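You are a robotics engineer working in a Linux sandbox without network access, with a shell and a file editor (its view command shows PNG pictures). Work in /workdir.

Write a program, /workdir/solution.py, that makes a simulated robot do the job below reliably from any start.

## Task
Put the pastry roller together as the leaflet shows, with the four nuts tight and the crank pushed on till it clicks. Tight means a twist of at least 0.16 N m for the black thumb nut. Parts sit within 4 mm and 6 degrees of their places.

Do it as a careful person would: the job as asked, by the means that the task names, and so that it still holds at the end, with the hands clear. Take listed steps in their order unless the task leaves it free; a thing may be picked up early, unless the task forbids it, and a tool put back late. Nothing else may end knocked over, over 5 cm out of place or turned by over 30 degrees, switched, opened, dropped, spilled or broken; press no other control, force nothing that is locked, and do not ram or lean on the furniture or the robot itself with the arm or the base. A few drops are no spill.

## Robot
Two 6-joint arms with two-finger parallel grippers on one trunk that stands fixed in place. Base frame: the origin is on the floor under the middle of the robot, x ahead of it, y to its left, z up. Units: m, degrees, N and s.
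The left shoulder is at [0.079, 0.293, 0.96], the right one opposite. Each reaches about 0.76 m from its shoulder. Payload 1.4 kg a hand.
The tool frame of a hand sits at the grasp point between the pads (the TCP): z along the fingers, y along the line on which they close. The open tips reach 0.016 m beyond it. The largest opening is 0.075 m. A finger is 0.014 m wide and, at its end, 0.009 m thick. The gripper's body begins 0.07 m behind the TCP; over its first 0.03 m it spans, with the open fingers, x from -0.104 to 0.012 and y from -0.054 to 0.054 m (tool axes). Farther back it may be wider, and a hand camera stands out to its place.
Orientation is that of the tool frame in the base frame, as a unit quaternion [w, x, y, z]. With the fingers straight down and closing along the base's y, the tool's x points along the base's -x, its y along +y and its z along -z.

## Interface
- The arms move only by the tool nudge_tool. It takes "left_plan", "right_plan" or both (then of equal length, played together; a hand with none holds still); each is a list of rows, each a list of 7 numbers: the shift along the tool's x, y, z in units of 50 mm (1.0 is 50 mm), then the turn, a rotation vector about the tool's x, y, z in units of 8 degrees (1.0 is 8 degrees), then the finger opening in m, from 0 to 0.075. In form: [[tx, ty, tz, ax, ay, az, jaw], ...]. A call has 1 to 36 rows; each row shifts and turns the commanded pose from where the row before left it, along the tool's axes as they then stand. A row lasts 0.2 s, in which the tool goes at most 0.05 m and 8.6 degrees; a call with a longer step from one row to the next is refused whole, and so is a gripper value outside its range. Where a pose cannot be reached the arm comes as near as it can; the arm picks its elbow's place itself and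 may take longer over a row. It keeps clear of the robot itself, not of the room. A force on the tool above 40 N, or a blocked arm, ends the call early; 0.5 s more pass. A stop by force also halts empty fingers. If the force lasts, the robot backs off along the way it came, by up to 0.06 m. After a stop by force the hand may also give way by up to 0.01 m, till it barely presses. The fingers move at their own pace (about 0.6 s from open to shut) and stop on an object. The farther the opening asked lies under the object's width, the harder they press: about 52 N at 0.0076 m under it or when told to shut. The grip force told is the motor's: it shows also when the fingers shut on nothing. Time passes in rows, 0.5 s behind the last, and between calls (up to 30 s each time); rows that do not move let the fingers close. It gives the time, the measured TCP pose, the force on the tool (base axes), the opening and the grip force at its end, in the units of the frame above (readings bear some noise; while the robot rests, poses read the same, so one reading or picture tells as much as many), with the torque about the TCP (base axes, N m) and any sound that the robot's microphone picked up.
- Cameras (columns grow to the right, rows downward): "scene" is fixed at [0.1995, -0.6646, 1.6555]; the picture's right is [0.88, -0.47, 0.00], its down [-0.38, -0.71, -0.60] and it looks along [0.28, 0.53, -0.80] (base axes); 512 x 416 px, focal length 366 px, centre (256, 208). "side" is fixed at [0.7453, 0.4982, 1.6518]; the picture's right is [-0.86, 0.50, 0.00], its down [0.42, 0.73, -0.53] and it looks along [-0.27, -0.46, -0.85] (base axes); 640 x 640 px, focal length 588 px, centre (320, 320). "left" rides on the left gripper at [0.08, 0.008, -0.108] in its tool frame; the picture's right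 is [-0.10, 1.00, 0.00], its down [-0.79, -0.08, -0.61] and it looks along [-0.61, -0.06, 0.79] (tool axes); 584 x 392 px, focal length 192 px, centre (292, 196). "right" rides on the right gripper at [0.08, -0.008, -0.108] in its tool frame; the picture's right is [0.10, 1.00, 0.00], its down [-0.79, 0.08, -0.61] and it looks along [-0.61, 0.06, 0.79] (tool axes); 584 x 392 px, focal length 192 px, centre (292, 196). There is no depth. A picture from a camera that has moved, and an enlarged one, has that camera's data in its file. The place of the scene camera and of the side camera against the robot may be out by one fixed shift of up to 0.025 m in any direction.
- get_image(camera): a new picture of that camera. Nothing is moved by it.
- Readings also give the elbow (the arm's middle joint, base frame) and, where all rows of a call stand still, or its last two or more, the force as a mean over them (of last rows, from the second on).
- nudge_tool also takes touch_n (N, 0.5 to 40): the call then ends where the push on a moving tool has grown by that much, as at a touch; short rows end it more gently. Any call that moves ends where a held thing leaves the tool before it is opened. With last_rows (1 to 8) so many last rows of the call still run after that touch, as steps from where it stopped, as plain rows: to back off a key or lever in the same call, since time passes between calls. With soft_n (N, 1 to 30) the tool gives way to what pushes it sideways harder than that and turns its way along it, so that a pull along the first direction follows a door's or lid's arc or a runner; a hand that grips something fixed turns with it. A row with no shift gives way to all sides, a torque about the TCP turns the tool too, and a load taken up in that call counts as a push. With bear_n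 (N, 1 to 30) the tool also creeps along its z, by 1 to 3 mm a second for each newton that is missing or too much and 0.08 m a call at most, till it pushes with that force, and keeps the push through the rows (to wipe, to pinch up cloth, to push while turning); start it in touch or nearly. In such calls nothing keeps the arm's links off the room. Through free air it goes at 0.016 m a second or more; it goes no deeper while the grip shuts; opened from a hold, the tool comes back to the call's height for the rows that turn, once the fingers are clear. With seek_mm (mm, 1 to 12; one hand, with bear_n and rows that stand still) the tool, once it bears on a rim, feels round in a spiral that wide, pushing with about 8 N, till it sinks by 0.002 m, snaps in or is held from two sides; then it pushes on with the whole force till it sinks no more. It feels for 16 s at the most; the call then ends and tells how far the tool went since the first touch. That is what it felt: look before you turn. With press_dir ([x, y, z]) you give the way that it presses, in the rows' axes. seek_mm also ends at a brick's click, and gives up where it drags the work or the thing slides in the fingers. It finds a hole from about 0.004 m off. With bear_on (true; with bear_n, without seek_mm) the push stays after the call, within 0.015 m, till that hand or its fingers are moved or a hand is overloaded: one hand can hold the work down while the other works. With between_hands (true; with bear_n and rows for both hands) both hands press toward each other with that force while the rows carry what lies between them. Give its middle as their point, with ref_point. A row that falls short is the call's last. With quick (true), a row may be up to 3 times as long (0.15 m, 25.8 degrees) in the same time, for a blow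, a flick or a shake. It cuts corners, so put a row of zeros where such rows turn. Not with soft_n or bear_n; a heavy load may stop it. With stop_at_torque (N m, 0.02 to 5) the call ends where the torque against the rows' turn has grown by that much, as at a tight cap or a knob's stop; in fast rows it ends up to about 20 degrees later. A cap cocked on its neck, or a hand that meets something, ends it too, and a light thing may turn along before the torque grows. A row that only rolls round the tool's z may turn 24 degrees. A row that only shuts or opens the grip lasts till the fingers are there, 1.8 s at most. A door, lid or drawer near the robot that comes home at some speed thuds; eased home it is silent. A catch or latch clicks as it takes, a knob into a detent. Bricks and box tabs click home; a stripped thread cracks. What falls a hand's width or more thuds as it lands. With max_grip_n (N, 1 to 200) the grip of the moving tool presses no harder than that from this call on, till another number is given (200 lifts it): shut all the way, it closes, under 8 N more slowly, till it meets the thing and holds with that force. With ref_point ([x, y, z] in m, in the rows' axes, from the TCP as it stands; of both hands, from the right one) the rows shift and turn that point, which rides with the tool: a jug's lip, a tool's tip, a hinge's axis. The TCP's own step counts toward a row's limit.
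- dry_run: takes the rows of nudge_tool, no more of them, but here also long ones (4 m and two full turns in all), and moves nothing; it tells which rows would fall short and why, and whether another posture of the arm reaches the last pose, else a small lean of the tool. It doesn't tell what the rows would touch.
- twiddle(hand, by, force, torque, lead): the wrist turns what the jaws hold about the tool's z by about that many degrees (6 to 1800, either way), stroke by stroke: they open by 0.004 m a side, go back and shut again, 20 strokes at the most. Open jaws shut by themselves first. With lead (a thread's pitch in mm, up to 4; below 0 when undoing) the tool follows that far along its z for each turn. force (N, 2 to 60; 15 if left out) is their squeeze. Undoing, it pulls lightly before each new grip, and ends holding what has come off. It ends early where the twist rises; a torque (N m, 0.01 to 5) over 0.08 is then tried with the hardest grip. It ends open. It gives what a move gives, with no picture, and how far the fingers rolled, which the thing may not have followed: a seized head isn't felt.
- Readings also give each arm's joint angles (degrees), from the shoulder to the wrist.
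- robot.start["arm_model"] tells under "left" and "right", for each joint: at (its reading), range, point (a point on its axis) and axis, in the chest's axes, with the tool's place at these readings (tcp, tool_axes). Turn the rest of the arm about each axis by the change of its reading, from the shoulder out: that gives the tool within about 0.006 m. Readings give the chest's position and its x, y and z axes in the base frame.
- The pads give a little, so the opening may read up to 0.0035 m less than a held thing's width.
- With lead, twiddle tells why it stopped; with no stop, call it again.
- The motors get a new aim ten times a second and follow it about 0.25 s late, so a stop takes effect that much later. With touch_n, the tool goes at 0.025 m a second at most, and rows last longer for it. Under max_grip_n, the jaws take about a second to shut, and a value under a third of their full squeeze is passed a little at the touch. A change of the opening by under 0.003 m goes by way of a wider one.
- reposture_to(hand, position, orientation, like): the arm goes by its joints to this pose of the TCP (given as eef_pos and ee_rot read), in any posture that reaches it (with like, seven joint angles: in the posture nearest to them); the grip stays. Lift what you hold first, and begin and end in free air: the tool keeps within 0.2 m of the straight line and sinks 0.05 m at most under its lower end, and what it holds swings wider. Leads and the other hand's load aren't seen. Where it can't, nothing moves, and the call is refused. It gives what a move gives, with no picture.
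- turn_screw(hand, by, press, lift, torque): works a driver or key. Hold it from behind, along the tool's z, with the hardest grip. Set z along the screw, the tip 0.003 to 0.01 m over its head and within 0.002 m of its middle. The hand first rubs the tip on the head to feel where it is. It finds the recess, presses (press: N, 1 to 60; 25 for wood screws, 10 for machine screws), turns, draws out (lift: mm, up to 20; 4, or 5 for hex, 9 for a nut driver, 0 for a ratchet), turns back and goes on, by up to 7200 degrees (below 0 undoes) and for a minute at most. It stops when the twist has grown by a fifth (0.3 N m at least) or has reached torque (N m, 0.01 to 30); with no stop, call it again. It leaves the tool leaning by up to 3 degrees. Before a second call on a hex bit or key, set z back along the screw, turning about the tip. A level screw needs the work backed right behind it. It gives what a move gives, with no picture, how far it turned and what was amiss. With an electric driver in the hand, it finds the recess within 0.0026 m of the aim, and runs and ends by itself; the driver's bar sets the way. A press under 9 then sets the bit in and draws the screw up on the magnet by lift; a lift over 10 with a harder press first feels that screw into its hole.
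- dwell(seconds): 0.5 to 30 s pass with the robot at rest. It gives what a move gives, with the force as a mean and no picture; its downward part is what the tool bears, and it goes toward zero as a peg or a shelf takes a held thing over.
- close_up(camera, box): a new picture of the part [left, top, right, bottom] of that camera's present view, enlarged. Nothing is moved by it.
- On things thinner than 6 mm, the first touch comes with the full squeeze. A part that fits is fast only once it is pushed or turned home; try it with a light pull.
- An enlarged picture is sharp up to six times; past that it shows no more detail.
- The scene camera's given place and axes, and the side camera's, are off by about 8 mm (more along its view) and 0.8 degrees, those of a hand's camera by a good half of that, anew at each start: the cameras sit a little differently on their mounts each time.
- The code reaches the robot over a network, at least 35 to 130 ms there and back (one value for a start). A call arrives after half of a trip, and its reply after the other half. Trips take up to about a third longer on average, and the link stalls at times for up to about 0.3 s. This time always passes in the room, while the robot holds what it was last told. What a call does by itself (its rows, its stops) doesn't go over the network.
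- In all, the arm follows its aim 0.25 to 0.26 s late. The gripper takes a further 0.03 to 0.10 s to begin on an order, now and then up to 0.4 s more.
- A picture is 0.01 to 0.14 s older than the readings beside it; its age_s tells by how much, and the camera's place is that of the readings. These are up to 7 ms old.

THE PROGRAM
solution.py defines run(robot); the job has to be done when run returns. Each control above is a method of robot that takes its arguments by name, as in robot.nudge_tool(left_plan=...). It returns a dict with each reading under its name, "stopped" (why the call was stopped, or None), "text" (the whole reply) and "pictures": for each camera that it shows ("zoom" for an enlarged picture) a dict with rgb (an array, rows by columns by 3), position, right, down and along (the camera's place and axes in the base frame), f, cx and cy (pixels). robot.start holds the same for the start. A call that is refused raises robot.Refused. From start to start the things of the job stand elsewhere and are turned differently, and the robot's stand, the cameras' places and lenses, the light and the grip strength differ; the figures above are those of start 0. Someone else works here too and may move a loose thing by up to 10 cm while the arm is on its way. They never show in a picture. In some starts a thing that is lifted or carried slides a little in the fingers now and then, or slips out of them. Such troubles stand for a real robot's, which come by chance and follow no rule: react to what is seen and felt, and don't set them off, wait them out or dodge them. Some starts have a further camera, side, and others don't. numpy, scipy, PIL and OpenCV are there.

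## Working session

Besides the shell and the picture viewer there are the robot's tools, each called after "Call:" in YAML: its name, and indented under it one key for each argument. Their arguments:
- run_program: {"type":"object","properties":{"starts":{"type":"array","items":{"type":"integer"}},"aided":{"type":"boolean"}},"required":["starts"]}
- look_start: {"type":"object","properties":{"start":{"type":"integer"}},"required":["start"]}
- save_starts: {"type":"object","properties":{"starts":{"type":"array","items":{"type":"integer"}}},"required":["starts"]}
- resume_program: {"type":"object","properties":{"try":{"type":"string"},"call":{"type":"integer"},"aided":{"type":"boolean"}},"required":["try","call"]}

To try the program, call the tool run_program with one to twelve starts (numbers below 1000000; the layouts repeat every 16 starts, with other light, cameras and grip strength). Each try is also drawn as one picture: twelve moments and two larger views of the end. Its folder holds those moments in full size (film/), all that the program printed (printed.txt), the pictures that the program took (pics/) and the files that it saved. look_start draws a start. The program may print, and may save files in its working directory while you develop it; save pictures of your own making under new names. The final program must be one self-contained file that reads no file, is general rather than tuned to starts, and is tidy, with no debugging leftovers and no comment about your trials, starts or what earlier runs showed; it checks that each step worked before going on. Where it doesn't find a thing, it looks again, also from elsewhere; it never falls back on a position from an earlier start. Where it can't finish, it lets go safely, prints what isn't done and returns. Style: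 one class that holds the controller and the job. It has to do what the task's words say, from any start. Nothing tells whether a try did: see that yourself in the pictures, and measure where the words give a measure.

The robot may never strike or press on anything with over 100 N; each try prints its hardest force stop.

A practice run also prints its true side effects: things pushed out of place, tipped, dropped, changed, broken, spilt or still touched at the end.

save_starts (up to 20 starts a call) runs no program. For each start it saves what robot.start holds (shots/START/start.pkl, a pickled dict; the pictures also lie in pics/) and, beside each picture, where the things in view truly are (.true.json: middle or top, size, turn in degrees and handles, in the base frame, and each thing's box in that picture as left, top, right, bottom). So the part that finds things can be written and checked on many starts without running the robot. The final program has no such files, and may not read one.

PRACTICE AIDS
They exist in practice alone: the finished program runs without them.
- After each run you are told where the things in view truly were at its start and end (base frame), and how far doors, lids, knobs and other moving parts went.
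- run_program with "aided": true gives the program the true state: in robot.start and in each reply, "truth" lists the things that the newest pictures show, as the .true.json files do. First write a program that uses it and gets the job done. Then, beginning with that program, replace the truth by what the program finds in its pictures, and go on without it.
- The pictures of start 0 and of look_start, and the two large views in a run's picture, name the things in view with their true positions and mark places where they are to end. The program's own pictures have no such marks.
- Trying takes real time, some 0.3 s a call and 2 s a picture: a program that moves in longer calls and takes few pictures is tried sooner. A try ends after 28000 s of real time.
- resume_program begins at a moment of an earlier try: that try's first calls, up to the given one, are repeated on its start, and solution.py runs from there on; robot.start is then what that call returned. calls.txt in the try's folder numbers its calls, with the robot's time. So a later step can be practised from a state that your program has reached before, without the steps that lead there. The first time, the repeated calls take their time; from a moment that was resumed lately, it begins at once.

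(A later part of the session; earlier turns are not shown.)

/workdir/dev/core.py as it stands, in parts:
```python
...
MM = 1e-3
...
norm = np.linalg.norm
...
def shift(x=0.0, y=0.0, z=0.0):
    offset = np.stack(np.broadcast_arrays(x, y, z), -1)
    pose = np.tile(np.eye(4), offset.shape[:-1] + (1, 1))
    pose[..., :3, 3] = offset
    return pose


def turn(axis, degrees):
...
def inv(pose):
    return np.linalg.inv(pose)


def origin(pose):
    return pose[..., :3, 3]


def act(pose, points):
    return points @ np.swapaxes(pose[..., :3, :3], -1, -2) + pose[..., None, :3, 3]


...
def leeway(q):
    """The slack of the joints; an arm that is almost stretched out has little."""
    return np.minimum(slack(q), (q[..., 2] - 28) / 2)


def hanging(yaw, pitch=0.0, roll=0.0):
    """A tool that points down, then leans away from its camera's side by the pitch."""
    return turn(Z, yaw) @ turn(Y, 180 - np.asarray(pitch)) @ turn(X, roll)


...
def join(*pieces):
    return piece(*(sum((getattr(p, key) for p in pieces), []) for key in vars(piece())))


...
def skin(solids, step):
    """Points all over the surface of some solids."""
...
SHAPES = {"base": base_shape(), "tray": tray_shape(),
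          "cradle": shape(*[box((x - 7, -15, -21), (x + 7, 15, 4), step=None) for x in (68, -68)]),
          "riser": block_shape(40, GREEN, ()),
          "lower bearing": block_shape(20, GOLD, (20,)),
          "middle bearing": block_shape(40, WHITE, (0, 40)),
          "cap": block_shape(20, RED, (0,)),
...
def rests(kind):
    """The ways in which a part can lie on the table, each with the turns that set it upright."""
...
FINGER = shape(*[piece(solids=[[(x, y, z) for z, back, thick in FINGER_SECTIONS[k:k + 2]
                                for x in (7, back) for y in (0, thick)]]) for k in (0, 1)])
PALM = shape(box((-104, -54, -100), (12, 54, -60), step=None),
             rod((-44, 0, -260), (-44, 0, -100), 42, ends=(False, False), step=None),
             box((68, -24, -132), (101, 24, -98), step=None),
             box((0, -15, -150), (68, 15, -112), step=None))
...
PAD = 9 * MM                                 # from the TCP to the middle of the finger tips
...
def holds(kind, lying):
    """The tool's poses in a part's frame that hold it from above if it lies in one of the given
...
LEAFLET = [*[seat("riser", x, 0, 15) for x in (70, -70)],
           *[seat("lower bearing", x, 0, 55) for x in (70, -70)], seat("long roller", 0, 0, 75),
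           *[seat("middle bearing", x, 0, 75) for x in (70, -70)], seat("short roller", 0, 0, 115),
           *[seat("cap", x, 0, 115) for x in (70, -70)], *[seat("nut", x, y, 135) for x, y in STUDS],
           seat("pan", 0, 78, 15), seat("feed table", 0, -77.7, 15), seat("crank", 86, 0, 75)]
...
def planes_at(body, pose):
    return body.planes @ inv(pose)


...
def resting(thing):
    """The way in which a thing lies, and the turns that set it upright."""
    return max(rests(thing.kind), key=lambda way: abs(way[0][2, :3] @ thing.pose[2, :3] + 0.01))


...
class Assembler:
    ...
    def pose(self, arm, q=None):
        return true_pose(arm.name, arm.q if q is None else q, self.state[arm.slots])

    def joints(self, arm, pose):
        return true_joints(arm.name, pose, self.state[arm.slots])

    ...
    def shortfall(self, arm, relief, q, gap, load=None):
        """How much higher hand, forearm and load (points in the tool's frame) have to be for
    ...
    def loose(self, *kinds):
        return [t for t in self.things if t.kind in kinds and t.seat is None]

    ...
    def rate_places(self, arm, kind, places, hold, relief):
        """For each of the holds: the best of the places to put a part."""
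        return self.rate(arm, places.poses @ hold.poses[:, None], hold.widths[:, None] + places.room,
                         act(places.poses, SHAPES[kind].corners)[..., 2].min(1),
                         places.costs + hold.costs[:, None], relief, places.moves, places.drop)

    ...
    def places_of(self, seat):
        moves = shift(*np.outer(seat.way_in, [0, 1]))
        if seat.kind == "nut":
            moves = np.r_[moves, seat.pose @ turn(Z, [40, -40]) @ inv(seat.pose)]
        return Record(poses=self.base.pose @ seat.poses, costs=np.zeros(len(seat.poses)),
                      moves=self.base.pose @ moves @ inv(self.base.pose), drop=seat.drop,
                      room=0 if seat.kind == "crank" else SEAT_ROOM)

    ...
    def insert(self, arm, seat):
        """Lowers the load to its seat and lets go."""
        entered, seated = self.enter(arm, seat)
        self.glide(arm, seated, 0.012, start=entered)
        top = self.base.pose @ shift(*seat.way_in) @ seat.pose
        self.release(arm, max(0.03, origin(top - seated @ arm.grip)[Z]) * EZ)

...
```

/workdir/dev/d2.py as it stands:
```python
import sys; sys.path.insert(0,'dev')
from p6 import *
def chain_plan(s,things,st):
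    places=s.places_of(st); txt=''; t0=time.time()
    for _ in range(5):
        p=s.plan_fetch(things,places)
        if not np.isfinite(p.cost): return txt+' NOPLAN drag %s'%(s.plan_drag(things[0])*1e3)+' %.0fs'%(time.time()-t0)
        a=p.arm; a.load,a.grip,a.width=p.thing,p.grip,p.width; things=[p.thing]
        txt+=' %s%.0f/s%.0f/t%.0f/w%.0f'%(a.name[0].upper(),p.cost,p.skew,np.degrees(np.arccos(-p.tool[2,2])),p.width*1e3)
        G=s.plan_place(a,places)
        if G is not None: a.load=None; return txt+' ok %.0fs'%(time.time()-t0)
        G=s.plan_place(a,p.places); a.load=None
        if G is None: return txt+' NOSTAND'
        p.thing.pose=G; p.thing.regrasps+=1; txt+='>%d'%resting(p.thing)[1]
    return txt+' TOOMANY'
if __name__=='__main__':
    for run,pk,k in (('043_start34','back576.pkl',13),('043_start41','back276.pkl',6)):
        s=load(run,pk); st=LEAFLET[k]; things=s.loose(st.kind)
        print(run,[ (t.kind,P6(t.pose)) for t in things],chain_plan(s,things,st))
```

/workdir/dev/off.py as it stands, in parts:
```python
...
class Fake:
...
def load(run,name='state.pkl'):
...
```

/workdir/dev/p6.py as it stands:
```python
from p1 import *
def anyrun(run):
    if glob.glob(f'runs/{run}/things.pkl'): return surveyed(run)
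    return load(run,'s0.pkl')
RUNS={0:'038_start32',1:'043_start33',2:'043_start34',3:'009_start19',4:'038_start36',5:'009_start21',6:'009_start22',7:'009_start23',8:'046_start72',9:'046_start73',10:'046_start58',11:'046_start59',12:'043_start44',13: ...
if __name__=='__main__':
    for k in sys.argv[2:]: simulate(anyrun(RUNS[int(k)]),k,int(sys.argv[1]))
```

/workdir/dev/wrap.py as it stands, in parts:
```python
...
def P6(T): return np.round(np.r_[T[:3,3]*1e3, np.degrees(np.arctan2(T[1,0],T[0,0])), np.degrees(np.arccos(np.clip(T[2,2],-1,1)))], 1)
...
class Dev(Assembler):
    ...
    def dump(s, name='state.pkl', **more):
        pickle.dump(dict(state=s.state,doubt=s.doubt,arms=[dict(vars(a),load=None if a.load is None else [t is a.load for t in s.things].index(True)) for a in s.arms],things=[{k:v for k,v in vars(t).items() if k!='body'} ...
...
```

```bash
cd /workdir; export OMP_NUM_THREADS=1; cat > dev/d17.py <<'E'
import sys; sys.path.insert(0,'dev')
from d2 import *
def built(k):
    s=anyrun(RUNS[k])
    for st in LEAFLET[:16]:
        t=s.loose(st.kind)[0]; t.seat=st.pose; t.pose=s.base.pose@st.pose
    return s
RUNS.update({3:'047_start83',4:'047_start84',5:'047_start85',6:'047_start86',7:'047_start87',8:'047_start88',9:'047_start89',10:'047_start90',11:'047_start91',12:'047_start92'})
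if __name__=='__main__':
  for k in map(int,sys.argv[1:]):
    s=built(k); st=LEAFLET[16]; t=s.loose('crank')[0]; print('LAYOUT',k,P6(s.base.pose),P6(t.pose),resting(t)[0][2,:3])
    relief=s.relief(-1); pl=s.places_of(st)
    for rest,_ in rests('crank'):
      hold=holds(t.kind,rest[None])
      for arm in s.arms:
        b=s.rate_places(arm,t.kind,pl,hold,relief); o=np.argsort(b.costs)
        print(' rest',rest[2,2].round(),arm.name,np.isfinite(b.costs).sum(),'of',len(o))
        for i in o[:4]:
            if np.isfinite(b.costs[i]):
                T=pl.poses[b.columns[i]]@hold.poses[i]; q=s.joints(arm,T); L=inv(s.base.pose)@T
                print('    w%.0f cost %.1f lever %.0f'%(hold.widths[i]*1e3,b.costs[i],(b.columns[i]*7.5+180)%360-180),'pad',(hold.poses[i]@[0,0,PAD,1])[:3]*1e3,'z',L[:3,2],'x',L[:3,0],'lee %.0f'%leeway(q),'sf',s.shortfall(arm,relief,q,hold.widths[i])*1e3)
E
python3 dev/d17.py 8 10 11 3
```

```text
LAYOUT 8 [ 362.5 -265.1  744.2   87.1    0. ] [ 441.9 -611.   761.   -90.4    3.5] [ 0.   -0.03  1.  ]
 rest 1.0 left 10 of 210
    w51 cost 9.7 lever 30 pad [39.5 53.   0. ] z [-0.   -0.38 -0.92] x [ 0.    0.92 -0.38] lee 14 sf [-0.55 17.88 67.29 84.64]
    w51 cost 9.8 lever 30 pad [39.5 50.   3. ] z [-0.   -0.38 -0.92] x [ 0.    0.92 -0.38] lee 13 sf [-0.05 13.58 69.76 83.55]
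    w51 cost 9.9 lever 15 pad [39.5 53.   0. ] z [-0.   -0.61 -0.79] x [-0.   -0.79  0.61] lee 3 sf [-36.59 -20.39  77.57  98.09]
    w51 cost 9.9 lever 30 pad [39.5 53.   3. ] z [-0.   -0.38 -0.92] x [ 0.    0.92 -0.38] lee 13 sf [-3.15 15.28 64.69 82.05]
 rest 1.0 right 7 of 210
    w51 cost 8.6 lever 52 pad [39.5 50.   0. ] z [-0. -0. -1.] x [ 0.  1. -0.] lee 35 sf [-1.57 11.13 57.33 69.33]
    w51 cost 8.8 lever 52 pad [39.5 50.   3. ] z [-0. -0. -1.] x [ 0.  1. -0.] lee 34 sf [-5.12  9.31 55.51 67.51]
    w51 cost 8.8 lever 45 pad [39.5 50.   3. ] z [-0. -0. -1.] x [ 0.  1. -0.] lee 36 sf [-1.1  13.32 59.52 71.52]
    w51 cost 8.8 lever 45 pad [39.5 53.   0. ] z [-0. -0. -1.] x [ 0.  1. -0.] lee 36 sf [-1.1  13.32 59.52 71.52]
 rest -1.0 left 27 of 210
    w51 cost 5.9 lever 120 pad [39.5 50.   0. ] z [-0.   -0.61 -0.79] x [-0.    0.79 -0.61] lee 14 sf [-5.16 -0.34 56.51 68.51]
    w51 cost 5.9 lever 105 pad [39.5 53.   0. ] z [-0.   -0.61 -0.79] x [-0.    0.79 -0.61] lee 14 sf [-8.49 -0.43 45.78 60.62]
    w51 cost 5.9 lever 98 pad [39.5 53.   0. ] z [-0.   -0.61 -0.79] x [-0.    0.79 -0.61] lee 15 sf [-5.28 -1.78 38.74 59.27]
    w51 cost 5.9 lever 98 pad [39.5 53.   3. ] z [-0.   -0.61 -0.79] x [-0.    0.79 -0.61] lee 15 sf [-4.89 -1.39 39.13 59.66]
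 rest -1.0 right 33 of 210
    w51 cost 3.7 lever 158 pad [39.5 50.   0. ] z [-0.    0.13 -0.99] x [-0.    0.99  0.13] lee 20 sf [-69.78  -5.12  76.89  90.72]
    w51 cost 3.7 lever 158 pad [39.5 50.   3. ] z [-0.    0.13 -0.99] x [-0.    0.99  0.13] lee 20 sf [-67.01  -2.35  79.67  93.49]
    w51 cost 3.7 lever 165 pad [39.5 50.   0. ] z [-0.    0.13 -0.99] x [-0.    0.99  0.13] lee 21 sf [-63.59 -60.09  83.09  96.91]
    w51 cost 3.7 lever 172 pad [39.5 50.   0. ] z [-0.    0.13 -0.99] x [-0.    0.99  0.13] lee 22 sf [-57.17 -53.67  89.5  103.33]
LAYOUT 10 [ 509.   -85.4  735.4 -105.1    0. ] [ 439.6 -414.5  752.3  -90.2    3.6] [ 0.   -0.03  1.  ]
 rest 1.0 left 4 of 210
    w51 cost 17.1 lever 90 pad [39.5 50.   3. ] z [-0.    0.87 -0.5 ] x [-0.   -0.5  -0.87] lee 12 sf [-11.56  15.34  37.56  61.56]
    w51 cost 17.4 lever 90 pad [39.5 50.   0. ] z [-0.    0.87 -0.5 ] x [-0.   -0.5  -0.87] lee 11 sf [-4.19 21.81 37.56 61.56]
    w51 cost 17.4 lever 90 pad [39.5 53.   3. ] z [-0.    0.87 -0.5 ] x [-0.   -0.5  -0.87] lee 12 sf [-14.56  12.34  34.56  58.56]
    w51 cost 17.6 lever 90 pad [39.5 53.   0. ] z [-0.    0.87 -0.5 ] x [-0.   -0.5  -0.87] lee 11 sf [-7.19 18.81 34.56 58.56]
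 rest 1.0 right 28 of 210
    w51 cost 4.1 lever 68 pad [39.5 50.   3. ] z [-0.    0.26 -0.97] x [-0.   -0.97 -0.26] lee 29 sf [-15.9   -3.78  47.6   63.22]
    w51 cost 4.1 lever 68 pad [39.5 53.   0. ] z [-0.    0.26 -0.97] x [-0.   -0.97 -0.26] lee 28 sf [-15.73  -0.96  45.97  61.6 ]
    w51 cost 4.3 lever 68 pad [39.5 53.   3. ] z [-0.    0.26 -0.97] x [-0.   -0.97 -0.26] lee 28 sf [-20.74  -2.11  44.82  60.45]
    w51 cost 4.4 lever 68 pad [39.5 50.   0. ] z [-0.    0.38 -0.92] x [-0.   -0.92 -0.38] lee 33 sf [-15.99  -2.06  47.58  64.94]
 rest -1.0 left 1 of 210
    w51 cost 16.1 lever 172 pad [39.5 53.   3. ] z [-0.    0.71 -0.71] x [ 0.   -0.71 -0.71] lee 10 sf [ -6.83   6.66  68.05 107.95]
 rest -1.0 right 6 of 210
    w51 cost 8.6 lever 128 pad [39.5 50.   0. ] z [-0.  0. -1.] x [ 0. -1. -0.] lee 26 sf [-1.58 11.12 57.32 69.32]
    w51 cost 8.6 lever 128 pad [39.5 50.   3. ] z [-0.  0. -1.] x [ 0. -1. -0.] lee 26 sf [-1.48 12.95 59.15 71.15]
    w51 cost 8.8 lever 128 pad [39.5 53.   0. ] z [-0.  0. -1.] x [ 0. -1. -0.] lee 26 sf [-5.69  8.74 54.94 66.94]
    w51 cost 8.8 lever 135 pad [39.5 53.   0. ] z [-0.  0. -1.] x [ 0. -1. -0.] lee 27 sf [-3.99  8.71 59.51 71.51]
LAYOUT 11 [420.9  81.4 743.  -82.4   0. ] [ 500.9 -256.8  760.   -89.8    2.7] [ 0.   -0.03  1.  ]
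 rest 1.0 left 29 of 210
    w51 cost 5.5 lever 82 pad [39.5 50.   0. ] z [-0.    0.5  -0.87] x [-0.   -0.87 -0.5 ] lee 18 sf [-6.42 -2.92 42.98 61.98]
    w51 cost 5.8 lever 60 pad [39.5 50.   0. ] z [-0.    0.61 -0.79] x [-0.   -0.79 -0.61] lee 21 sf [-9.73 -1.42 56.51 68.51]
    w51 cost 5.8 lever 82 pad [39.5 53.   0. ] z [-0.    0.5  -0.87] x [-0.   -0.87 -0.5 ] lee 18 sf [-9.39 -5.89 40.01 59.01]
    w51 cost 5.8 lever 75 pad [39.5 50.   3. ] z [-0.    0.5  -0.87] x [-0.   -0.87 -0.5 ] lee 18 sf [-5.92 -2.42 43.48 62.48]
 rest 1.0 right 29 of 210
    w51 cost 4.1 lever 68 pad [39.5 50.   3. ] z [-0.    0.26 -0.97] x [-0.   -0.97 -0.26] lee 20 sf [-15.89  -1.6   47.61  63.23]
    w51 cost 4.1 lever 68 pad [39.5 53.   0. ] z [-0.    0.26 -0.97] x [-0.   -0.97 -0.26] lee 19 sf [-17.51  -0.95  49.61  61.61]
    w51 cost 4.3 lever 68 pad [39.5 53.   3. ] z [-0.    0.26 -0.97] x [-0.   -0.97 -0.26] lee 20 sf [-18.66  -4.38  44.84  60.46]
    w51 cost 4.4 lever 68 pad [39.5 50.   0. ] z [-0.    0.38 -0.92] x [-0.   -0.92 -0.38] lee 26 sf [-17.59  -2.05  52.95  64.95]
 rest -1.0 left 13 of 210
    w51 cost 9.1 lever 172 pad [39.5 53.   0. ] z [-0.    0.5  -0.87] x [-0.    0.87  0.5 ] lee 2 sf [-55.86 -52.36  85.64 104.64]
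    w51 cost 9.1 lever 172 pad [39.5 53.   3. ] z [-0.    0.5  -0.87] x [-0.    0.87  0.5 ] lee 2 sf [-52.89 -49.39  88.61 107.61]
    w51 cost 9.2 lever 165 pad [39.5 53.   3. ] z [-0.    0.5  -0.87] x [-0.    0.87  0.5 ] lee 2 sf [-59.76 -56.26  81.74 100.74]
    w51 cost 9.6 lever 150 pad [39.5 53.   0. ] z [-0.    0.38 -0.92] x [ 0.   -0.92 -0.38] lee 22 sf [-0.55 14.67 67.28 84.64]
 rest -1.0 right 7 of 210
    w51 cost 8.6 lever 135 pad [39.5 50.   0. ] z [-0.  0. -1.] x [ 0. -1. -0.] lee 19 sf [-1.86 15.44 61.64 73.64]
    w51 cost 8.6 lever 128 pad [39.5 50.   0. ] z [-0.  0. -1.] x [ 0. -1. -0.] lee 17 sf [-3.29 11.13 57.33 69.33]
    w51 cost 8.8 lever 128 pad [39.5 53.   0. ] z [-0.  0. -1.] x [ 0. -1. -0.] lee 18 sf [-3.95  8.75 54.95 66.95]
    w51 cost 8.8 lever 135 pad [39.5 53.   0. ] z [-0.  0. -1.] x [ 0. -1. -0.] lee 19 sf [-3.98 13.32 59.52 71.52]
LAYOUT 3 [ 345.7 -160.4  740.   -93.1    0. ] [ 444.3 -500.9  756.7  -89.4    3.2] [ 0.   -0.03  1.  ]
 rest 1.0 left 0 of 210
 rest 1.0 right 43 of 210
    w51 cost 3.7 lever 15 pad [39.5 50.   0. ] z [-0.   -0.13 -0.99] x [-0.   -0.99  0.13] lee 29 sf [-63.59 -16.93  83.08  96.91]
    w51 cost 3.7 lever 8 pad [39.5 50.   0. ] z [-0.   -0.13 -0.99] x [-0.   -0.99  0.13] lee 30 sf [-57.17 -53.67  89.5  103.33]
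    w51 cost 3.8 lever 15 pad [39.5 50.   3. ] z [-0.   -0.13 -0.99] x [-0.   -0.99  0.13] lee 28 sf [-66.49  -1.82  80.19  94.01]
    w51 cost 3.8 lever 0 pad [39.5 50.   3. ] z [-0.   -0.13 -0.99] x [-0.   -0.99  0.13] lee 30 sf [-53.65 -50.15  93.03 106.85]
 rest -1.0 left 0 of 210
 rest -1.0 right 4 of 210
    w51 cost 8.6 lever 128 pad [39.5 50.   0. ] z [-0.  0. -1.] x [ 0. -1. -0.] lee 39 sf [-1.57 11.13 57.33 69.33]
    w51 cost 8.8 lever 128 pad [39.5 53.   3. ] z [-0.  0. -1.] x [ 0. -1. -0.] lee 39 sf [-2.12 10.58 56.78 68.78]
    w51 cost 8.8 lever 128 pad [39.5 53.   0. ] z [-0.  0. -1.] x [ 0. -1. -0.] lee 38 sf [-3.95  8.75 54.95 66.95]
    w51 cost 8.8 lever 135 pad [39.5 53.   0. ] z [-0.  0. -1.] x [ 0. -1. -0.] lee 40 sf [-3.98 13.32 59.52 71.52]
```

```bash
cd /workdir; for r in 83 84 85 86 87 91 92; do echo == $r; awk '/STEP 16/{f=1} f' runs/047_start$r/log.txt | grep -E "PICK|ENTER|PUSH|release|SEATED|NOTE|SETBACK" | head -14 | sed -E 's/  +/ /g' | cut -c1-150; done
```

```text
== 83
[718 1524] PICK crank right cost 7.0 skew 0 gap 71 tool [ 490.8 -540.3 767.6 -179.1 169. ] grip [39.5 47.7 11.7]
[746 1549] ENTER True aim [90. 0. 75. 0. 30.] at [96.9 -0.7 74.8 0.3 30. ] F [ 2.02 -1.88 -0.8 ]
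[747 1551] ENTER True aim [90. 0.5 75.1 0. 30. ] at [96.8 -0.6 74.3 0.6 30.1] F [ 2.55 -0.85 -0.1 ]
[748 1554] ENTER True aim [90. 1.3 76.1 0. 30. ] at [96.6 0.1 75.9 0.6 30.2] F [ 1.45 -0.81 0.6 ]
[749 1556] ENTER True aim [90. 0. 75.3 0. 30. ] at [96.7 -1.8 74.8 0.5 30.2] F [ 2.27 0.54 -0. ]
[761 1564] ENTER True aim [90. 2.5 74.7 -0. 30. ] at [97. 0.7 73.8 0.5 30.1] F [ 1.3 -3.53 -0.6 ]
[762 1567] ENTER True aim [90. 1.4 77.1 -0. 30. ] at [97.1 -0.2 76.8 0.7 29.9] F [ 2.56 -0.96 -0.51]
[763 1569] ENTER True aim [90. 0.8 74.2 -0. 30. ] at [97.3 -1.5 74.2 0.4 30. ] F [ 1.68 -1.41 -0.4 ]
[764 1572] ENTER True aim [90. 3.7 75.6 -0. 30. ] at [97.1 3.1 75.7 0.6 29.8] F [ 2.02 -2.09 -0.8 ]
[765 1574] ENTER True aim [90. -0.4 75.9 -0. 30. ] at [96.9 -1.7 76. 0.6 30. ] F [ 2.2 0.12 -0.31]
[766 1576] ENTER True aim [90. 1.9 73. -0. 30. ] at [91.3 -0.2 72.8 0.3 30.2] F [ 0.06 -1. 0.3 ]
[767 1577] ENTER True aim [86. 1.9 73. -0. 30. ] at [88.1 0.9 73. 0.1 30.1] F [ 1.02 -2.05 -1. ]
[769 1579] NOTE heard snap
[769 1579] PUSH True 12 mm F [ 2.31 -0.07 2.1 ]
== 84
[818 1674] PICK crank right cost 18.3 skew 0 gap 71 tool [ 550. -505.3 765.6 -179.8 161.1] grip [39.5 49.6 11.3]
[827 1690] release crank [299.3 60.4 17.9 77.8 2.2]
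[833 1697] PICK crank right cost 5.3 skew 0 gap 71 tool [ 508.5 -380.9 764. -104.5 175. ] grip [39.5 50. 12. ]
[847 1714] ENTER True aim [90. 0. 75. -0. 7.5] at [92.6 -0.4 74.9 0.1 7.6] F [ 0.52 -0.38 -0.7 ]
[848 1714] ENTER True aim [86. 0. 75. -0. 7.5] at [88. -0.5 74.8 -0.1 7.5] F [-0.18 -0.61 -1.3 ]
[850 1717] NOTE heard snap
[850 1717] PUSH True 12 mm F [ 3.14 -3.06 -0.1 ]
[851 1718] release crank [86.7 0.8 75.3 0.4 7.3]
[855 1723] SEATED crank [ 0.8 0.3 -0.8 -95.2 0.9 -0.5] merits [0.28 0.24 0.25 0.37 0.37 0.6 0.6 0.48 0.47 0.26 0.26 0.29]
== 85
[774 1704] PICK crank right cost 10.5 skew 0 gap 40 tool [ 508.8 -509.2 773.3 -175.9 168.1] grip [10. -2.3 13.7]
[781 1718] release crank [245.2 74.7 18.1 -88.9 2. ]
[787 1725] PICK crank right cost 6.2 skew 0 gap 71 tool [ 468.5 -455.5 767.6 89.6 175.2] grip [39.5 48.8 11.9]
[806 1747] ENTER True aim [90. 0. 75. -0. 15.] at [94. -0.4 72.7 -0.1 15.1] F [-0.01 0.5 0.2 ]
[807 1748] ENTER True aim [86. 0. 75. -0. 15.] at [90.9 -0.8 73.1 -0. 15.2] F [0.86 1.92 0.6 ]
[810 1752] NOTE heard snap
[810 1752] PUSH True 18 mm F [ 2.62 -1.05 1.7 ]
[811 1753] release crank [87. -0.9 74.5 0.1 15.1]
[815 1759] SEATED crank [ 1.1 -0.2 0.2 -81.4 0. -0.6] merits [0.27 0.28 0.3 0.28 0.39 0.39 0.58 0.58 0.49 0.39 0.24 0.25]
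== 86
[766 1715] PICK crank right cost 12.4 skew 0 gap 40 tool [ 536.1 -471.1 772.5 -179.5 160.4] grip [10. -3.4 13.3]
[774 1729] release crank [294.3 48.5 16.1 86.3 1.9]
[780 1737] PICK crank right cost 7.7 skew 0 gap 71 tool [ 540.8 -352.6 767.1 -89.6 173.8] grip [39.5 50. 12. ]
[802 1759] ENTER True aim [90. -0. 75. -0. 7.5] at [90.8 -0.5 74.7 0.4 7.4] F [ 0.09 -3.41 -2.01]
[803 1760] ENTER True aim [86. -0. 75. -0. 7.5] at [87.5 -0.3 74.9 0.4 7.4] F [ 0.15 -0.81 -0.6 ]
[806 1763] NOTE heard snap
[806 1763] PUSH True 18 mm F [ 3.1 -3.2 -0.5]
[807 1765] release crank [87.8 0.5 75.3 0.5 7.6]
[811 1770] SEATED crank [ 0.8 0.4 1.2 -94.2 0.5 -1. ] merits [0.22 0.23 0.23 0.32 0.32 0.5 0.51 0.37 0.41 0.24 0.21 0.23]
== 87
[719 1562] PICK crank right cost 9.3 skew 0 gap 63 tool [ 450.8 -495.2 767.2 179.4 168.3] grip [39.5 54.2 11.9]
[732 1576] ENTER True aim [90. -0. 75. 0. 0.] at [90.4 0.3 74.7 0.2 0.5] F [-0.01 1.71 -1.3 ]
[733 1577] ENTER True aim [86. -0. 75. 0. 0.] at [89. 0.3 74.7 0.3 0.6] F [ 0.66 1.44 -0.8 ]
[735 1580] NOTE heard snap
[735 1580] PUSH True 12 mm F [ 2.98 2.27 -1.1 ]
[736 1581] release crank [89.3 0.8 74.4 0.1 2.2]
[740 1586] SEATED crank [ 3.2 -0.7 0.8 -87.6 -0.3 -0.9] merits [0.38 0.41 0.41 0.41 0.43 0.42 0.65 0.65 0.65 0.42 0.38 0.37]
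== 91
[724 1574] PICK crank right cost 13.0 skew 0 gap 40 tool [ 497.3 -263.4 771.4 -178.4 176.7] grip [10. -0. 11.]
[733 1590] release crank [304.8 71.7 19.9 112. 2. ]
[739 1597] PICK crank right cost 12.5 skew 0 gap 71 tool [ 542.5 -143.5 765.1 -59.9 160.1] grip [39.5 52.3 11.7]
[755 1618] ENTER True aim [90. -0. 75. 0. 45.] at [99. 0.9 76. -0.3 45.1] F [ 1.67 -1.75 0.2 ]
[756 1620] ENTER True aim [90. -0.5 74.4 0. 45. ] at [98.9 0.5 75.1 -0.4 45.3] F [ 2.91 -0.82 -0.11]
[757 1622] ENTER True aim [90. -0.4 74.9 0. 45. ] at [92.3 -2.4 75.2 0.1 45. ] F [ 0.72 -1.31 -0.1 ]
[758 1623] ENTER True aim [86. -0.4 74.9 0. 45. ] at [89.5 -2.3 75.3 0.1 44.8] F [ 1.3 -1.5 -1. ]
[766 1633] PUSH False 48 mm F [12.78 -5.34 5.7 ]
[767 1635] release crank [92.6 -1.3 76. -0.2 44.8]
[775 1654] SETBACK the crank is not on the base
[839 1828] SETBACK the crank is not on the base
[909 2021] SETBACK the crank is not on the base
[973 2192] SETBACK the crank is not on the base
[1037 2362] SETBACK the crank is not on the base
== 92
[809 1799] PICK crank right cost 12.2 skew 0 gap 40 tool [ 400.4 -410.9 768.1 -178.9 176.7] grip [10. -0. 11.]
[817 1813] release crank [-270.1 -98.3 17.9 -110.6 2.2]
[823 1822] PICK crank right cost 7.8 skew 0 gap 71 tool [ 430.7 -315.9 763.3 -119.6 153. ] grip [39.5 53.4 11.3]
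[840 1845] ENTER True aim [90. 0. 75. 0. 15.] at [100.4 -0.2 74.9 0.8 14.8] F [ 3.21 -1.13 -0.42]
[841 1848] ENTER True aim [90. 0.1 75.1 0. 15. ] at [99.8 0.4 74.4 0.7 14.9] F [ 3.1 -0.43 -1.02]
[842 1850] ENTER True aim [90. 0.4 76. 0. 15. ] at [99.2 0.5 75.7 0.6 14.9] F [ 3.3 -0.4 -0.82]
[843 1852] ENTER True aim [90. -1.1 75.2 0. 15. ] at [98.5 0.7 74.3 0.6 15. ] F [ 3.01 -0.55 -0.72]
[852 1860] ENTER True aim [90. -0.2 75. 0. 15. ] at [97.8 -0. 74.9 0.6 14.9] F [ 3.26 -0.8 -1.92]
[853 1862] ENTER True aim [90. -0.8 76.7 0. 15. ] at [97.7 0. 74.3 0.6 14.9] F [ 2.29 -0.44 -2.51]
[854 1864] ENTER True aim [90. -1.6 75.2 0. 15. ] at [90.8 -0.3 74.4 -0. 15.1] F [ 1.79 0.18 -1.21]
[855 1865] ENTER True aim [86. -1.6 75.2 0. 15. ] at [87.3 -0.1 74.1 -0. 15.1] F [ 1.88 -0.41 -1.81]
[858 1869] NOTE heard snap
[858 1869] PUSH True 18 mm F [ 5.5 0.45 -1. ]
[859 1871] release crank [85.6 0.4 73.3 0.8 15.1]
```

```bash
cd /workdir; export OMP_NUM_THREADS=1; cat > dev/d18.py <<'E'
import sys; sys.path.insert(0,'dev')
from d17 import *
mach=[(SHAPES[st.kind],st.pose) for st in LEAFLET[:16]]+[(SHAPES['base'],np.eye(4))]
planes=np.concatenate([planes_at(b,p) for b,p in mach])
dense=np.r_[skin(PALM.solids,4*MM)]; fs=skin(FINGER.solids,2*MM); g=.05
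pts=np.r_[dense,fs+[0,g/2,0],fs*[1,-1,1]-[0,g/2,0]]
def xmin(T):
    P=act(T,pts); P=P[(P[:,0]<.11)&(P[:,2]<.16)]
    for dx in range(6,-16,-1):
        Q=np.c_[P+[dx*MM,0,0],np.ones(len(P))]
        if len(P) and ((planes@Q.T)<0).all(1).any(): return 86+dx
    return 70
levers=np.arange(-30,121,7.5); tilts=np.arange(-52.5,53,7.5)
def tool(lever,tilt,flip):
    pad=(shift(.086,0,.075)@turn(X,lever)@[.0395,.05,0,1])[:3]
    return shift(*pad)@turn(X,tilt)@hanging(90*flip)@shift(z=-PAD)
tab={f:np.array([[xmin(tool(l,t,f)) if abs(l-t)<57 else 0 for t in tilts] for l in levers]) for f in (1,-1)}
for f in (1,-1):
    print('flip',f,'tool x',tool(0,0,f)[:3,0].round()); print('lever\\tilt',tilts)
    for l,r in zip(levers,tab[f]): print('%6.1f'%l,' '.join('%3d'%v if v else '  .' for v in r))
pickle.dump(tab,open('/tmp/tab.pkl','wb'))
for k in range(16):
    s=built(k); relief=s.relief(-1); out=[]
    for arm in s.arms:
        for f in (1,-1):
            o=[]
            for i,l in enumerate(levers):
                for j,t in enumerate(tilts):
                    if not 0<tab[f][i,j]<=81: continue
                    T=s.base.pose@np.array([shift(-.004),shift(.024)])@tool(l,t,f); q=s.joints(arm,T)
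                    if leeway(q).min()>2 and s.shortfall(arm,relief,q[1],.05)[1]<0: o.append((min(leeway(q).min(),12)-abs(l-t)/10,l,t,leeway(q).min(),tab[f][i,j]))
            if o: b=max(o); out.append('%s%+d n%d lever %.0f tilt %.0f lee %.0f x %d'%(arm.name[0],f,len(o),*b[1:]))
    print(k,P6(s.base.pose)[[0,1,3]],' | '.join(out))
E
python3 dev/d18.py
```

```text
flip 1 tool x [-0. -1. -0.]
lever\tilt [-52.5 -45.  -37.5 -30.  -22.5 -15.   -7.5   0.    7.5  15.   22.5  30.   37.5  45.   52.5]
 -30.0  75  75  75  75  75  75  77  92  92  92  92   .   .   .   .
 -22.5  75  75  75  75  75  75  75  92  92  92  92  92   .   .   .
 -15.0  75  75  75  75  75  75  70  92  92  92  92  92  92   .   .
  -7.5  75  75  75  70  70  70  70  92  92  92  92  92  92  92   .
   0.0  70  70  70  70  70  70  70  92  92  92  92  92  92  92  92
   7.5   .  75  75  70  70  70  70  92  92  92  92  92  92  92  92
  15.0   .   .  75  75  75  75  70  70  92  92  92  92  92  92  92
  22.5   .   .   .  75  75  75  75  83  91  92  92  91  90  92  92
  30.0   .   .   .   .  75  75  77  86  89  89  89  89  88  92  92
  37.5   .   .   .   .   .  77  80  85  87  87  87  87  86  92  92
  45.0   .   .   .   .   .   .  83  85  85  85  85  84  83  92  92
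  52.5   .   .   .   .   .   .   .  83  83  83  82  82  81  84  92
  60.0   .   .   .   .   .   .   .   .  81  80  80  79  79  84  92
  67.5   .   .   .   .   .   .   .   .   .  79  79  78  78  86  90
  75.0   .   .   .   .   .   .   .   .   .   .  78  77  79  87  88
  82.5   .   .   .   .   .   .   .   .   .   .   .  76  82  86  86
  90.0   .   .   .   .   .   .   .   .   .   .   .   .  84  84  84
  97.5   .   .   .   .   .   .   .   .   .   .   .   .   .  82  82
 105.0   .   .   .   .   .   .   .   .   .   .   .   .   .   .  80
 112.5   .   .   .   .   .   .   .   .   .   .   .   .   .   .   .
 120.0   .   .   .   .   .   .   .   .   .   .   .   .   .   .   .
flip -1 tool x [-0.  1. -0.]
lever\tilt [-52.5 -45.  -37.5 -30.  -22.5 -15.   -7.5   0.    7.5  15.   22.5  30.   37.5  45.   52.5]
 -30.0  87  92  92  92  92  92  92  92  92  92  92   .   .   .   .
 -22.5  81  90  92  92  92  92  92  92  92  92  92  92   .   .   .
 -15.0  75  87  91  92  92  92  92  92  92  92  92  92  92   .   .
  -7.5  75  85  89  92  92  92  92  92  92  92  92  92  92  92   .
   0.0  70  83  87  90  92  92  92  92  92  92  92  92  92  92  92
   7.5   .  82  85  88  90  92  92  92  92  92  92  92  92  92  92
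  15.0   .   .  84  86  89  90  92  92  92  92  92  92  92  92  92
  22.5   .   .   .  84  86  88  89  91  92  92  92  92  92  92  92
  30.0   .   .   .   .  85  86  88  89  92  92  92  92  92  92  92
  37.5   .   .   .   .   .  85  86  87  89  92  92  92  92  92  92
  45.0   .   .   .   .   .   .  84  85  88  91  92  92  92  92  92
  52.5   .   .   .   .   .   .   .  83  86  88  91  92  92  92  92
  60.0   .   .   .   .   .   .   .   .  84  86  89  90  91  92  92
  67.5   .   .   .   .   .   .   .   .   .  85  87  88  89  90  90
  75.0   .   .   .   .   .   .   .   .   .   .  85  86  87  88  88
  82.5   .   .   .   .   .   .   .   .   .   .   .  85  85  86  86
  90.0   .   .   .   .   .   .   .   .   .   .   .   .  84  84  84
  97.5   .   .   .   .   .   .   .   .   .   .   .   .   .  82  82
 105.0   .   .   .   .   .   .   .   .   .   .   .   .   .   .  79
 112.5   .   .   .   .   .   .   .   .   .   .   .   .   .   .   .
 120.0   .   .   .   .   .   .   .   .   .   .   .   .   .   .   .
0 [ 415.9 -152.   172.6] l+1 n14 lever 52 tilt 38 lee 28 x 81 | r+1 n55 lever -15 tilt -15 lee 14 x 75 | r-1 n4 lever -22 tilt -52 lee 13 x 81
1 [439.9 -50.9 -90. ] r+1 n20 lever 52 tilt 38 lee 45 x 81
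2 [ 425.2 -125.6  -76.5] r+1 n19 lever 52 tilt 38 lee 45 x 81
3 [ 345.7 -160.4  -93.1] r+1 n46 lever -8 tilt -8 lee 32 x 70
4 [ 412.6 -117.6  -92.3] r+1 n28 lever -8 tilt -8 lee 15 x 70
5 [ 437.  -158.5  -91. ] r+1 n26 lever -15 tilt -8 lee 12 x 70
6 [ 433.7 -109.7  -85.7] r+1 n26 lever 52 tilt 38 lee 47 x 81
7 [ 334.1 -150.   -83.7] r+1 n46 lever -8 tilt -8 lee 32 x 70
8 [ 362.5 -265.1   87.1] 
9 [ 361.1 -252.6   92.9] l+1 n28 lever -22 tilt -22 lee 11 x 75
10 [ 509.   -85.4 -105.1] r+1 n17 lever 52 tilt 38 lee 41 x 81
11 [420.9  81.4 -82.4] l+1 n10 lever 52 tilt 38 lee 16 x 81 | r+1 n15 lever 52 tilt 38 lee 35 x 81
12 [312.7 -60.9  81.1] r+1 n11 lever -15 tilt -8 lee 10 x 70
13 [ 418.9 -181.7   27.9] l-1 n4 lever -22 tilt -52 lee 27 x 81 | r+1 n6 lever -8 tilt -8 lee 2 x 70
14 [ 358.9 -206.6  -87.6] r+1 n45 lever -8 tilt -8 lee 28 x 70
15 [ 395.3 -236.9  175.1] l+1 n7 lever 52 tilt 38 lee 11 x 81 | r+1 n58 lever -8 tilt -8 lee 19 x 70 | r-1 n1 lever 105 tilt 52 lee 7 x 79
```

```bash
cd /workdir; export OMP_NUM_THREADS=1; cat > dev/d19.py <<'E'
import sys; sys.path.insert(0,'dev')
from d17 import *
tab=pickle.load(open('/tmp/tab.pkl','rb')); levers=np.arange(-30,121,7.5); tilts=np.arange(-52.5,53,7.5)
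def tool(lever,tilt,flip):
    pad=(shift(.086,0,.075)@turn(X,lever)@[.0395,.05,0,1])[:3]
    return shift(*pad)@turn(X,tilt)@hanging(90*flip)@shift(z=-PAD)
s=built(8); relief=s.relief(-1)
print([j['range'] for j in Fake().start['arm_model']['left']['joints']] if 'joints' in Fake().start['arm_model']['left'] else Fake().start['arm_model']['left'])
for arm in s.arms:
  for f in (1,-1):
    o=[]
    for i,l in enumerate(levers):
        for j,t in enumerate(tilts):
            if not 0<tab[f][i,j]<=82: continue
            T=s.base.pose@np.array([shift(-.004),shift(.024)])@tool(l,t,f); q=s.joints(arm,T); sf=s.shortfall(arm,relief,q[1],.05)[0]
            o.append((min(leeway(q).min(),-sf*1e3+2),l,t,tab[f][i,j],np.round(q[0]),round(sf*1e3)))
    print(arm.name,f)
    for x in sorted(o,key=lambda x:-x[0])[:8]: print('   ',*x)
E
python3 dev/d19.py
```

```text
{'at': [19.61, 18.37, 0.0, 86.61, 74.71, 89.63, 19.68], 'range': [[-148.0, 173.0], [-88.0, 118.0], [0.0, 0.0], [2.0, 175.0], [-88.0, 88.0], [2.0, 178.0], [-118.0, 118.0]], 'point': [[0.06, 0.3, -0.0409], [0.0788, 0.2933, 0.0], [0.0788, 0.2933, 0.0], [0.1572, 0.2653, 0.2505], [0.3947, 0.1807, 0.2452], [0.4323, 0.1673, 0.1714], [0.3952, 0.1803, 0.1359]], 'axis': [[0.0, 0.0, -1.0], [0.3357, 0.942, 0.0], [0.0, 0.0, 0.0], [0.3357, 0.942, 0.0], [0.3357, 0.942, 0.0], [0.942, -0.3357, 0.0055], [-0.003, 0.0079, 1.0]], 'slides': [False, False, False, False, False, False, False], 'tcp': [0.3516, 0.1792, 0.0048], 'tool_axes': [[-1.0, -0.0012, -0.003], [-0.0012, 1.0, -0.0079], [0.003, -0.0079, -1.0]]}
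left 1
    1.9409641092488528 0.0 -37.5 70 [-75.  49.  86.  32. -36. 114.] -23
    1.8897102349975796 -7.5 -37.5 75 [-75.  50.  86.  31. -36. 114.] -16
    1.8650607665153132 7.5 -37.5 75 [-74.  48.  85.  33. -36. 114.] -29
    1.7125067736087658 -15.0 -37.5 75 [-74.  51.  86.  30. -36. 114.] -10
    1.663719471532417 15.0 -37.5 75 [-74.  48.  85.  34. -36. 114.] -36
    1.5126026433588748 0.0 -30.0 70 [-73.  49.  82.  39. -29. 114.] -57
    1.4659722637013317 -7.5 -30.0 70 [-73.  49.  82.  38. -29. 114.] -51
    1.4431506223337607 7.5 -30.0 70 [-73.  48.  81.  40. -29. 114.] -64
left -1
    -33.01171544072825 7.5 -45.0 82 [-69.  46.  80.  33. -42. -57.] 35
    -33.04376948508275 97.5 45.0 82 [-44.  85.  13. 119.  26. -30.] -71
    -38.373084049724326 105.0 52.5 79 [-43.  88.  13. 125.  29. -26.] -60
    -38.374624120191655 97.5 52.5 82 [-43.  88.  13. 125.  29. -26.] -61
    -64.48808657035933 0.0 -52.5 70 [-71.  45.  86.  23. -49. -56.] 66
    -70.92149264663824 -7.5 -52.5 75 [-71.  46.  86.  22. -49. -56.] 73
    -76.86968356507637 -15.0 -52.5 75 [-71.  47.  87.  21. -49. -56.] 79
    -82.1370826837575 -22.5 -52.5 81 [-71.  48.  87.  20. -49. -56.] 84
right 1
    -11.582346658934483 0.0 -45.0 70 [  59.   13.  161.  -22.   36. -129.] 10
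    -11.742124817174442 7.5 -45.0 75 [  59.   11.  161.  -19.   36. -129.] 4
    -12.013174966129185 -15.0 -45.0 75 [  58.   18.  162.  -27.   36. -129.] 12
    -12.277897142359251 0.0 -37.5 70 [  55.    8.  158.   -9.   29. -129.] -23
    -12.358315477435639 -7.5 -37.5 75 [  55.   10.  158.  -12.   29. -129.] -16
    -12.418169379705176 7.5 -37.5 75 [  55.    6.  158.   -7.   29. -129.] -29
    -12.656640998212112 -15.0 -37.5 75 [  55.   12.  159.  -15.   29. -130.] -10
    -12.7742425105358 15.0 -37.5 75 [  55.    4.  157.   -5.   29. -130.] -36
right -1
    -34.565000877569425 7.5 -45.0 82 [ 45.  -1. 151.  -6.  29.  37.] 37
    -36.84260839733618 97.5 45.0 82 [ 18.  84.  14. 124. -16.  13.] -47
    -41.24550027541471 105.0 52.5 79 [ 17.  88.  14. 128. -17.  11.] -5
    -41.373394703707845 97.5 52.5 82 [ 17.  87.  14. 128. -17.  11.] -9
    -64.77897270774896 0.0 -52.5 70 [ 49.   1. 157. -20.  36.  36.] 67
    -71.16171891881385 -7.5 -52.5 75 [ 49.   3. 158. -22.  36.  36.] 73
    -77.23550602304738 -15.0 -52.5 75 [ 48.   6. 158. -25.  36.  36.] 79
    -82.81991398466182 -22.5 -52.5 81 [ 48.   8. 158. -27.  36.  36.] 85
```

```bash
cd /workdir; export OMP_NUM_THREADS=1; cat > dev/d20.py <<'E'
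import sys; sys.path.insert(0,'dev')
from d17 import *
for k in range(16):
    s=anyrun(RUNS[k]); b=origin(s.base.pose)
    print(k,P6(s.base.pose)[[0,1,3]],[(t.kind,*map(int,P6(t.pose)[[0,1]]),int(norm((origin(t.pose)-b)[:2])*1e3)) for t in s.things[1:] if t.pose[0,3]<.26 and t.kind not in('tray','cradle')])
E
python3 dev/d20.py; grep -n "SETBACK\|drive failed" runs/047_start90/log.txt | sed -n 8,24p | cut -c1-170; ls runs/047_start90/*.pkl | xargs -n1 basename | tr '\n' ' '
```

```text
0 [ 415.9 -152.   172.6] []
1 [439.9 -50.9 -90. ] []
2 [ 425.2 -125.6  -76.5] []
3 [ 345.7 -160.4  -93.1] [('nut', 257, 63, 240), ('nut', 259, 208, 378)]
4 [ 412.6 -117.6  -92.3] []
5 [ 437.  -158.5  -91. ] []
6 [ 433.7 -109.7  -85.7] []
7 [ 334.1 -150.   -83.7] [('long roller', 233, -419, 287)]
8 [ 362.5 -265.1   87.1] [('nut', 251, 65, 348)]
9 [ 361.1 -252.6   92.9] [('middle bearing', 230, 320, 588), ('long roller', 231, -518, 295), ('nut', 237, 78, 353), ('nut', 195, -198, 174)]
10 [ 509.   -85.4 -105.1] [('nut', 215, 218, 422), ('nut', 232, 435, 589)]
11 [420.9  81.4 -82.4] []
12 [312.7 -60.9  81.1] [('lower bearing', 202, 104, 198), ('riser', 228, 361, 430), ('middle bearing', 241, 170, 242), ('long roller', 240, -361, 309), ('nut', 216, 432, 502)]
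13 [ 418.9 -181.7   27.9] [('nut', 235, -138, 188)]
14 [ 358.9 -206.6  -87.6] [('middle bearing', 251, 336, 553)]
15 [ 395.3 -236.9  175.1] []
751:[958 1921] SETBACK the base is not where it was
766:[977 1956] SETBACK the base is not where it was
781:[996 1992] SETBACK the base is not where it was
894:[1179 2356] drive failed right [ 11.5  24.9 112.6  42.7  29.7 103.7] [ 10.33  53.25  65.57  32.74 -38.01 -56.22]
895:[1179 2356] SETBACK the arm did not get to where it had to go
907:[1194 2379] drive failed right [ -7.1  10.2 136.4  -0.5   9.1  20.2] [ 14.47  63.32  45.11  50.31 -25.16 -56.75]
908:[1194 2379] SETBACK the arm did not get to where it had to go
920:[1207 2398] drive failed right [ -2.2  13.5 131.8   1.6  12.8  24. ] [ 14.04  62.04  47.77  48.53 -26.03 -56.96]
921:[1207 2398] SETBACK the arm did not get to where it had to go
940:[1229 2440] drive failed right [ -7.   18.3 125.1   2.9  10.4  21. ] [ 15.98  68.42  34.57  55.27 -25.36 -54.93]
941:[1229 2440] SETBACK the arm did not get to where it had to go
1027:[1332 2605] SETBACK the base is not where it was
1033:[1341 2623] SETBACK the crank is not on the base
1047:[1478 2989] SETBACK the crank is not where it was
1061:[1615 3357] SETBACK the crank is not where it was
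1072:[1734 3664] SETBACK the crank is not where it was
1083:[1854 3979] SETBACK the crank is not where it was
back1179.pkl back1194.pkl back1207.pkl back1229.pkl back1332.pkl back1341.pkl back1478.pkl back1615.pkl back1734.pkl back1854.pkl back1979.pkl back319.pkl back440.pkl back71.pkl back767.pkl back938.pkl back958.pkl back977.pkl back996.pkl s0.pkl s1.pkl s10.pkl s11.pkl s12.pkl s13.pkl s14.pkl s15.pkl s16.pkl s2.pkl s3.pkl s4.pkl s5.pkl s6.pkl s7.pkl s8.pkl s9.pkl 
```

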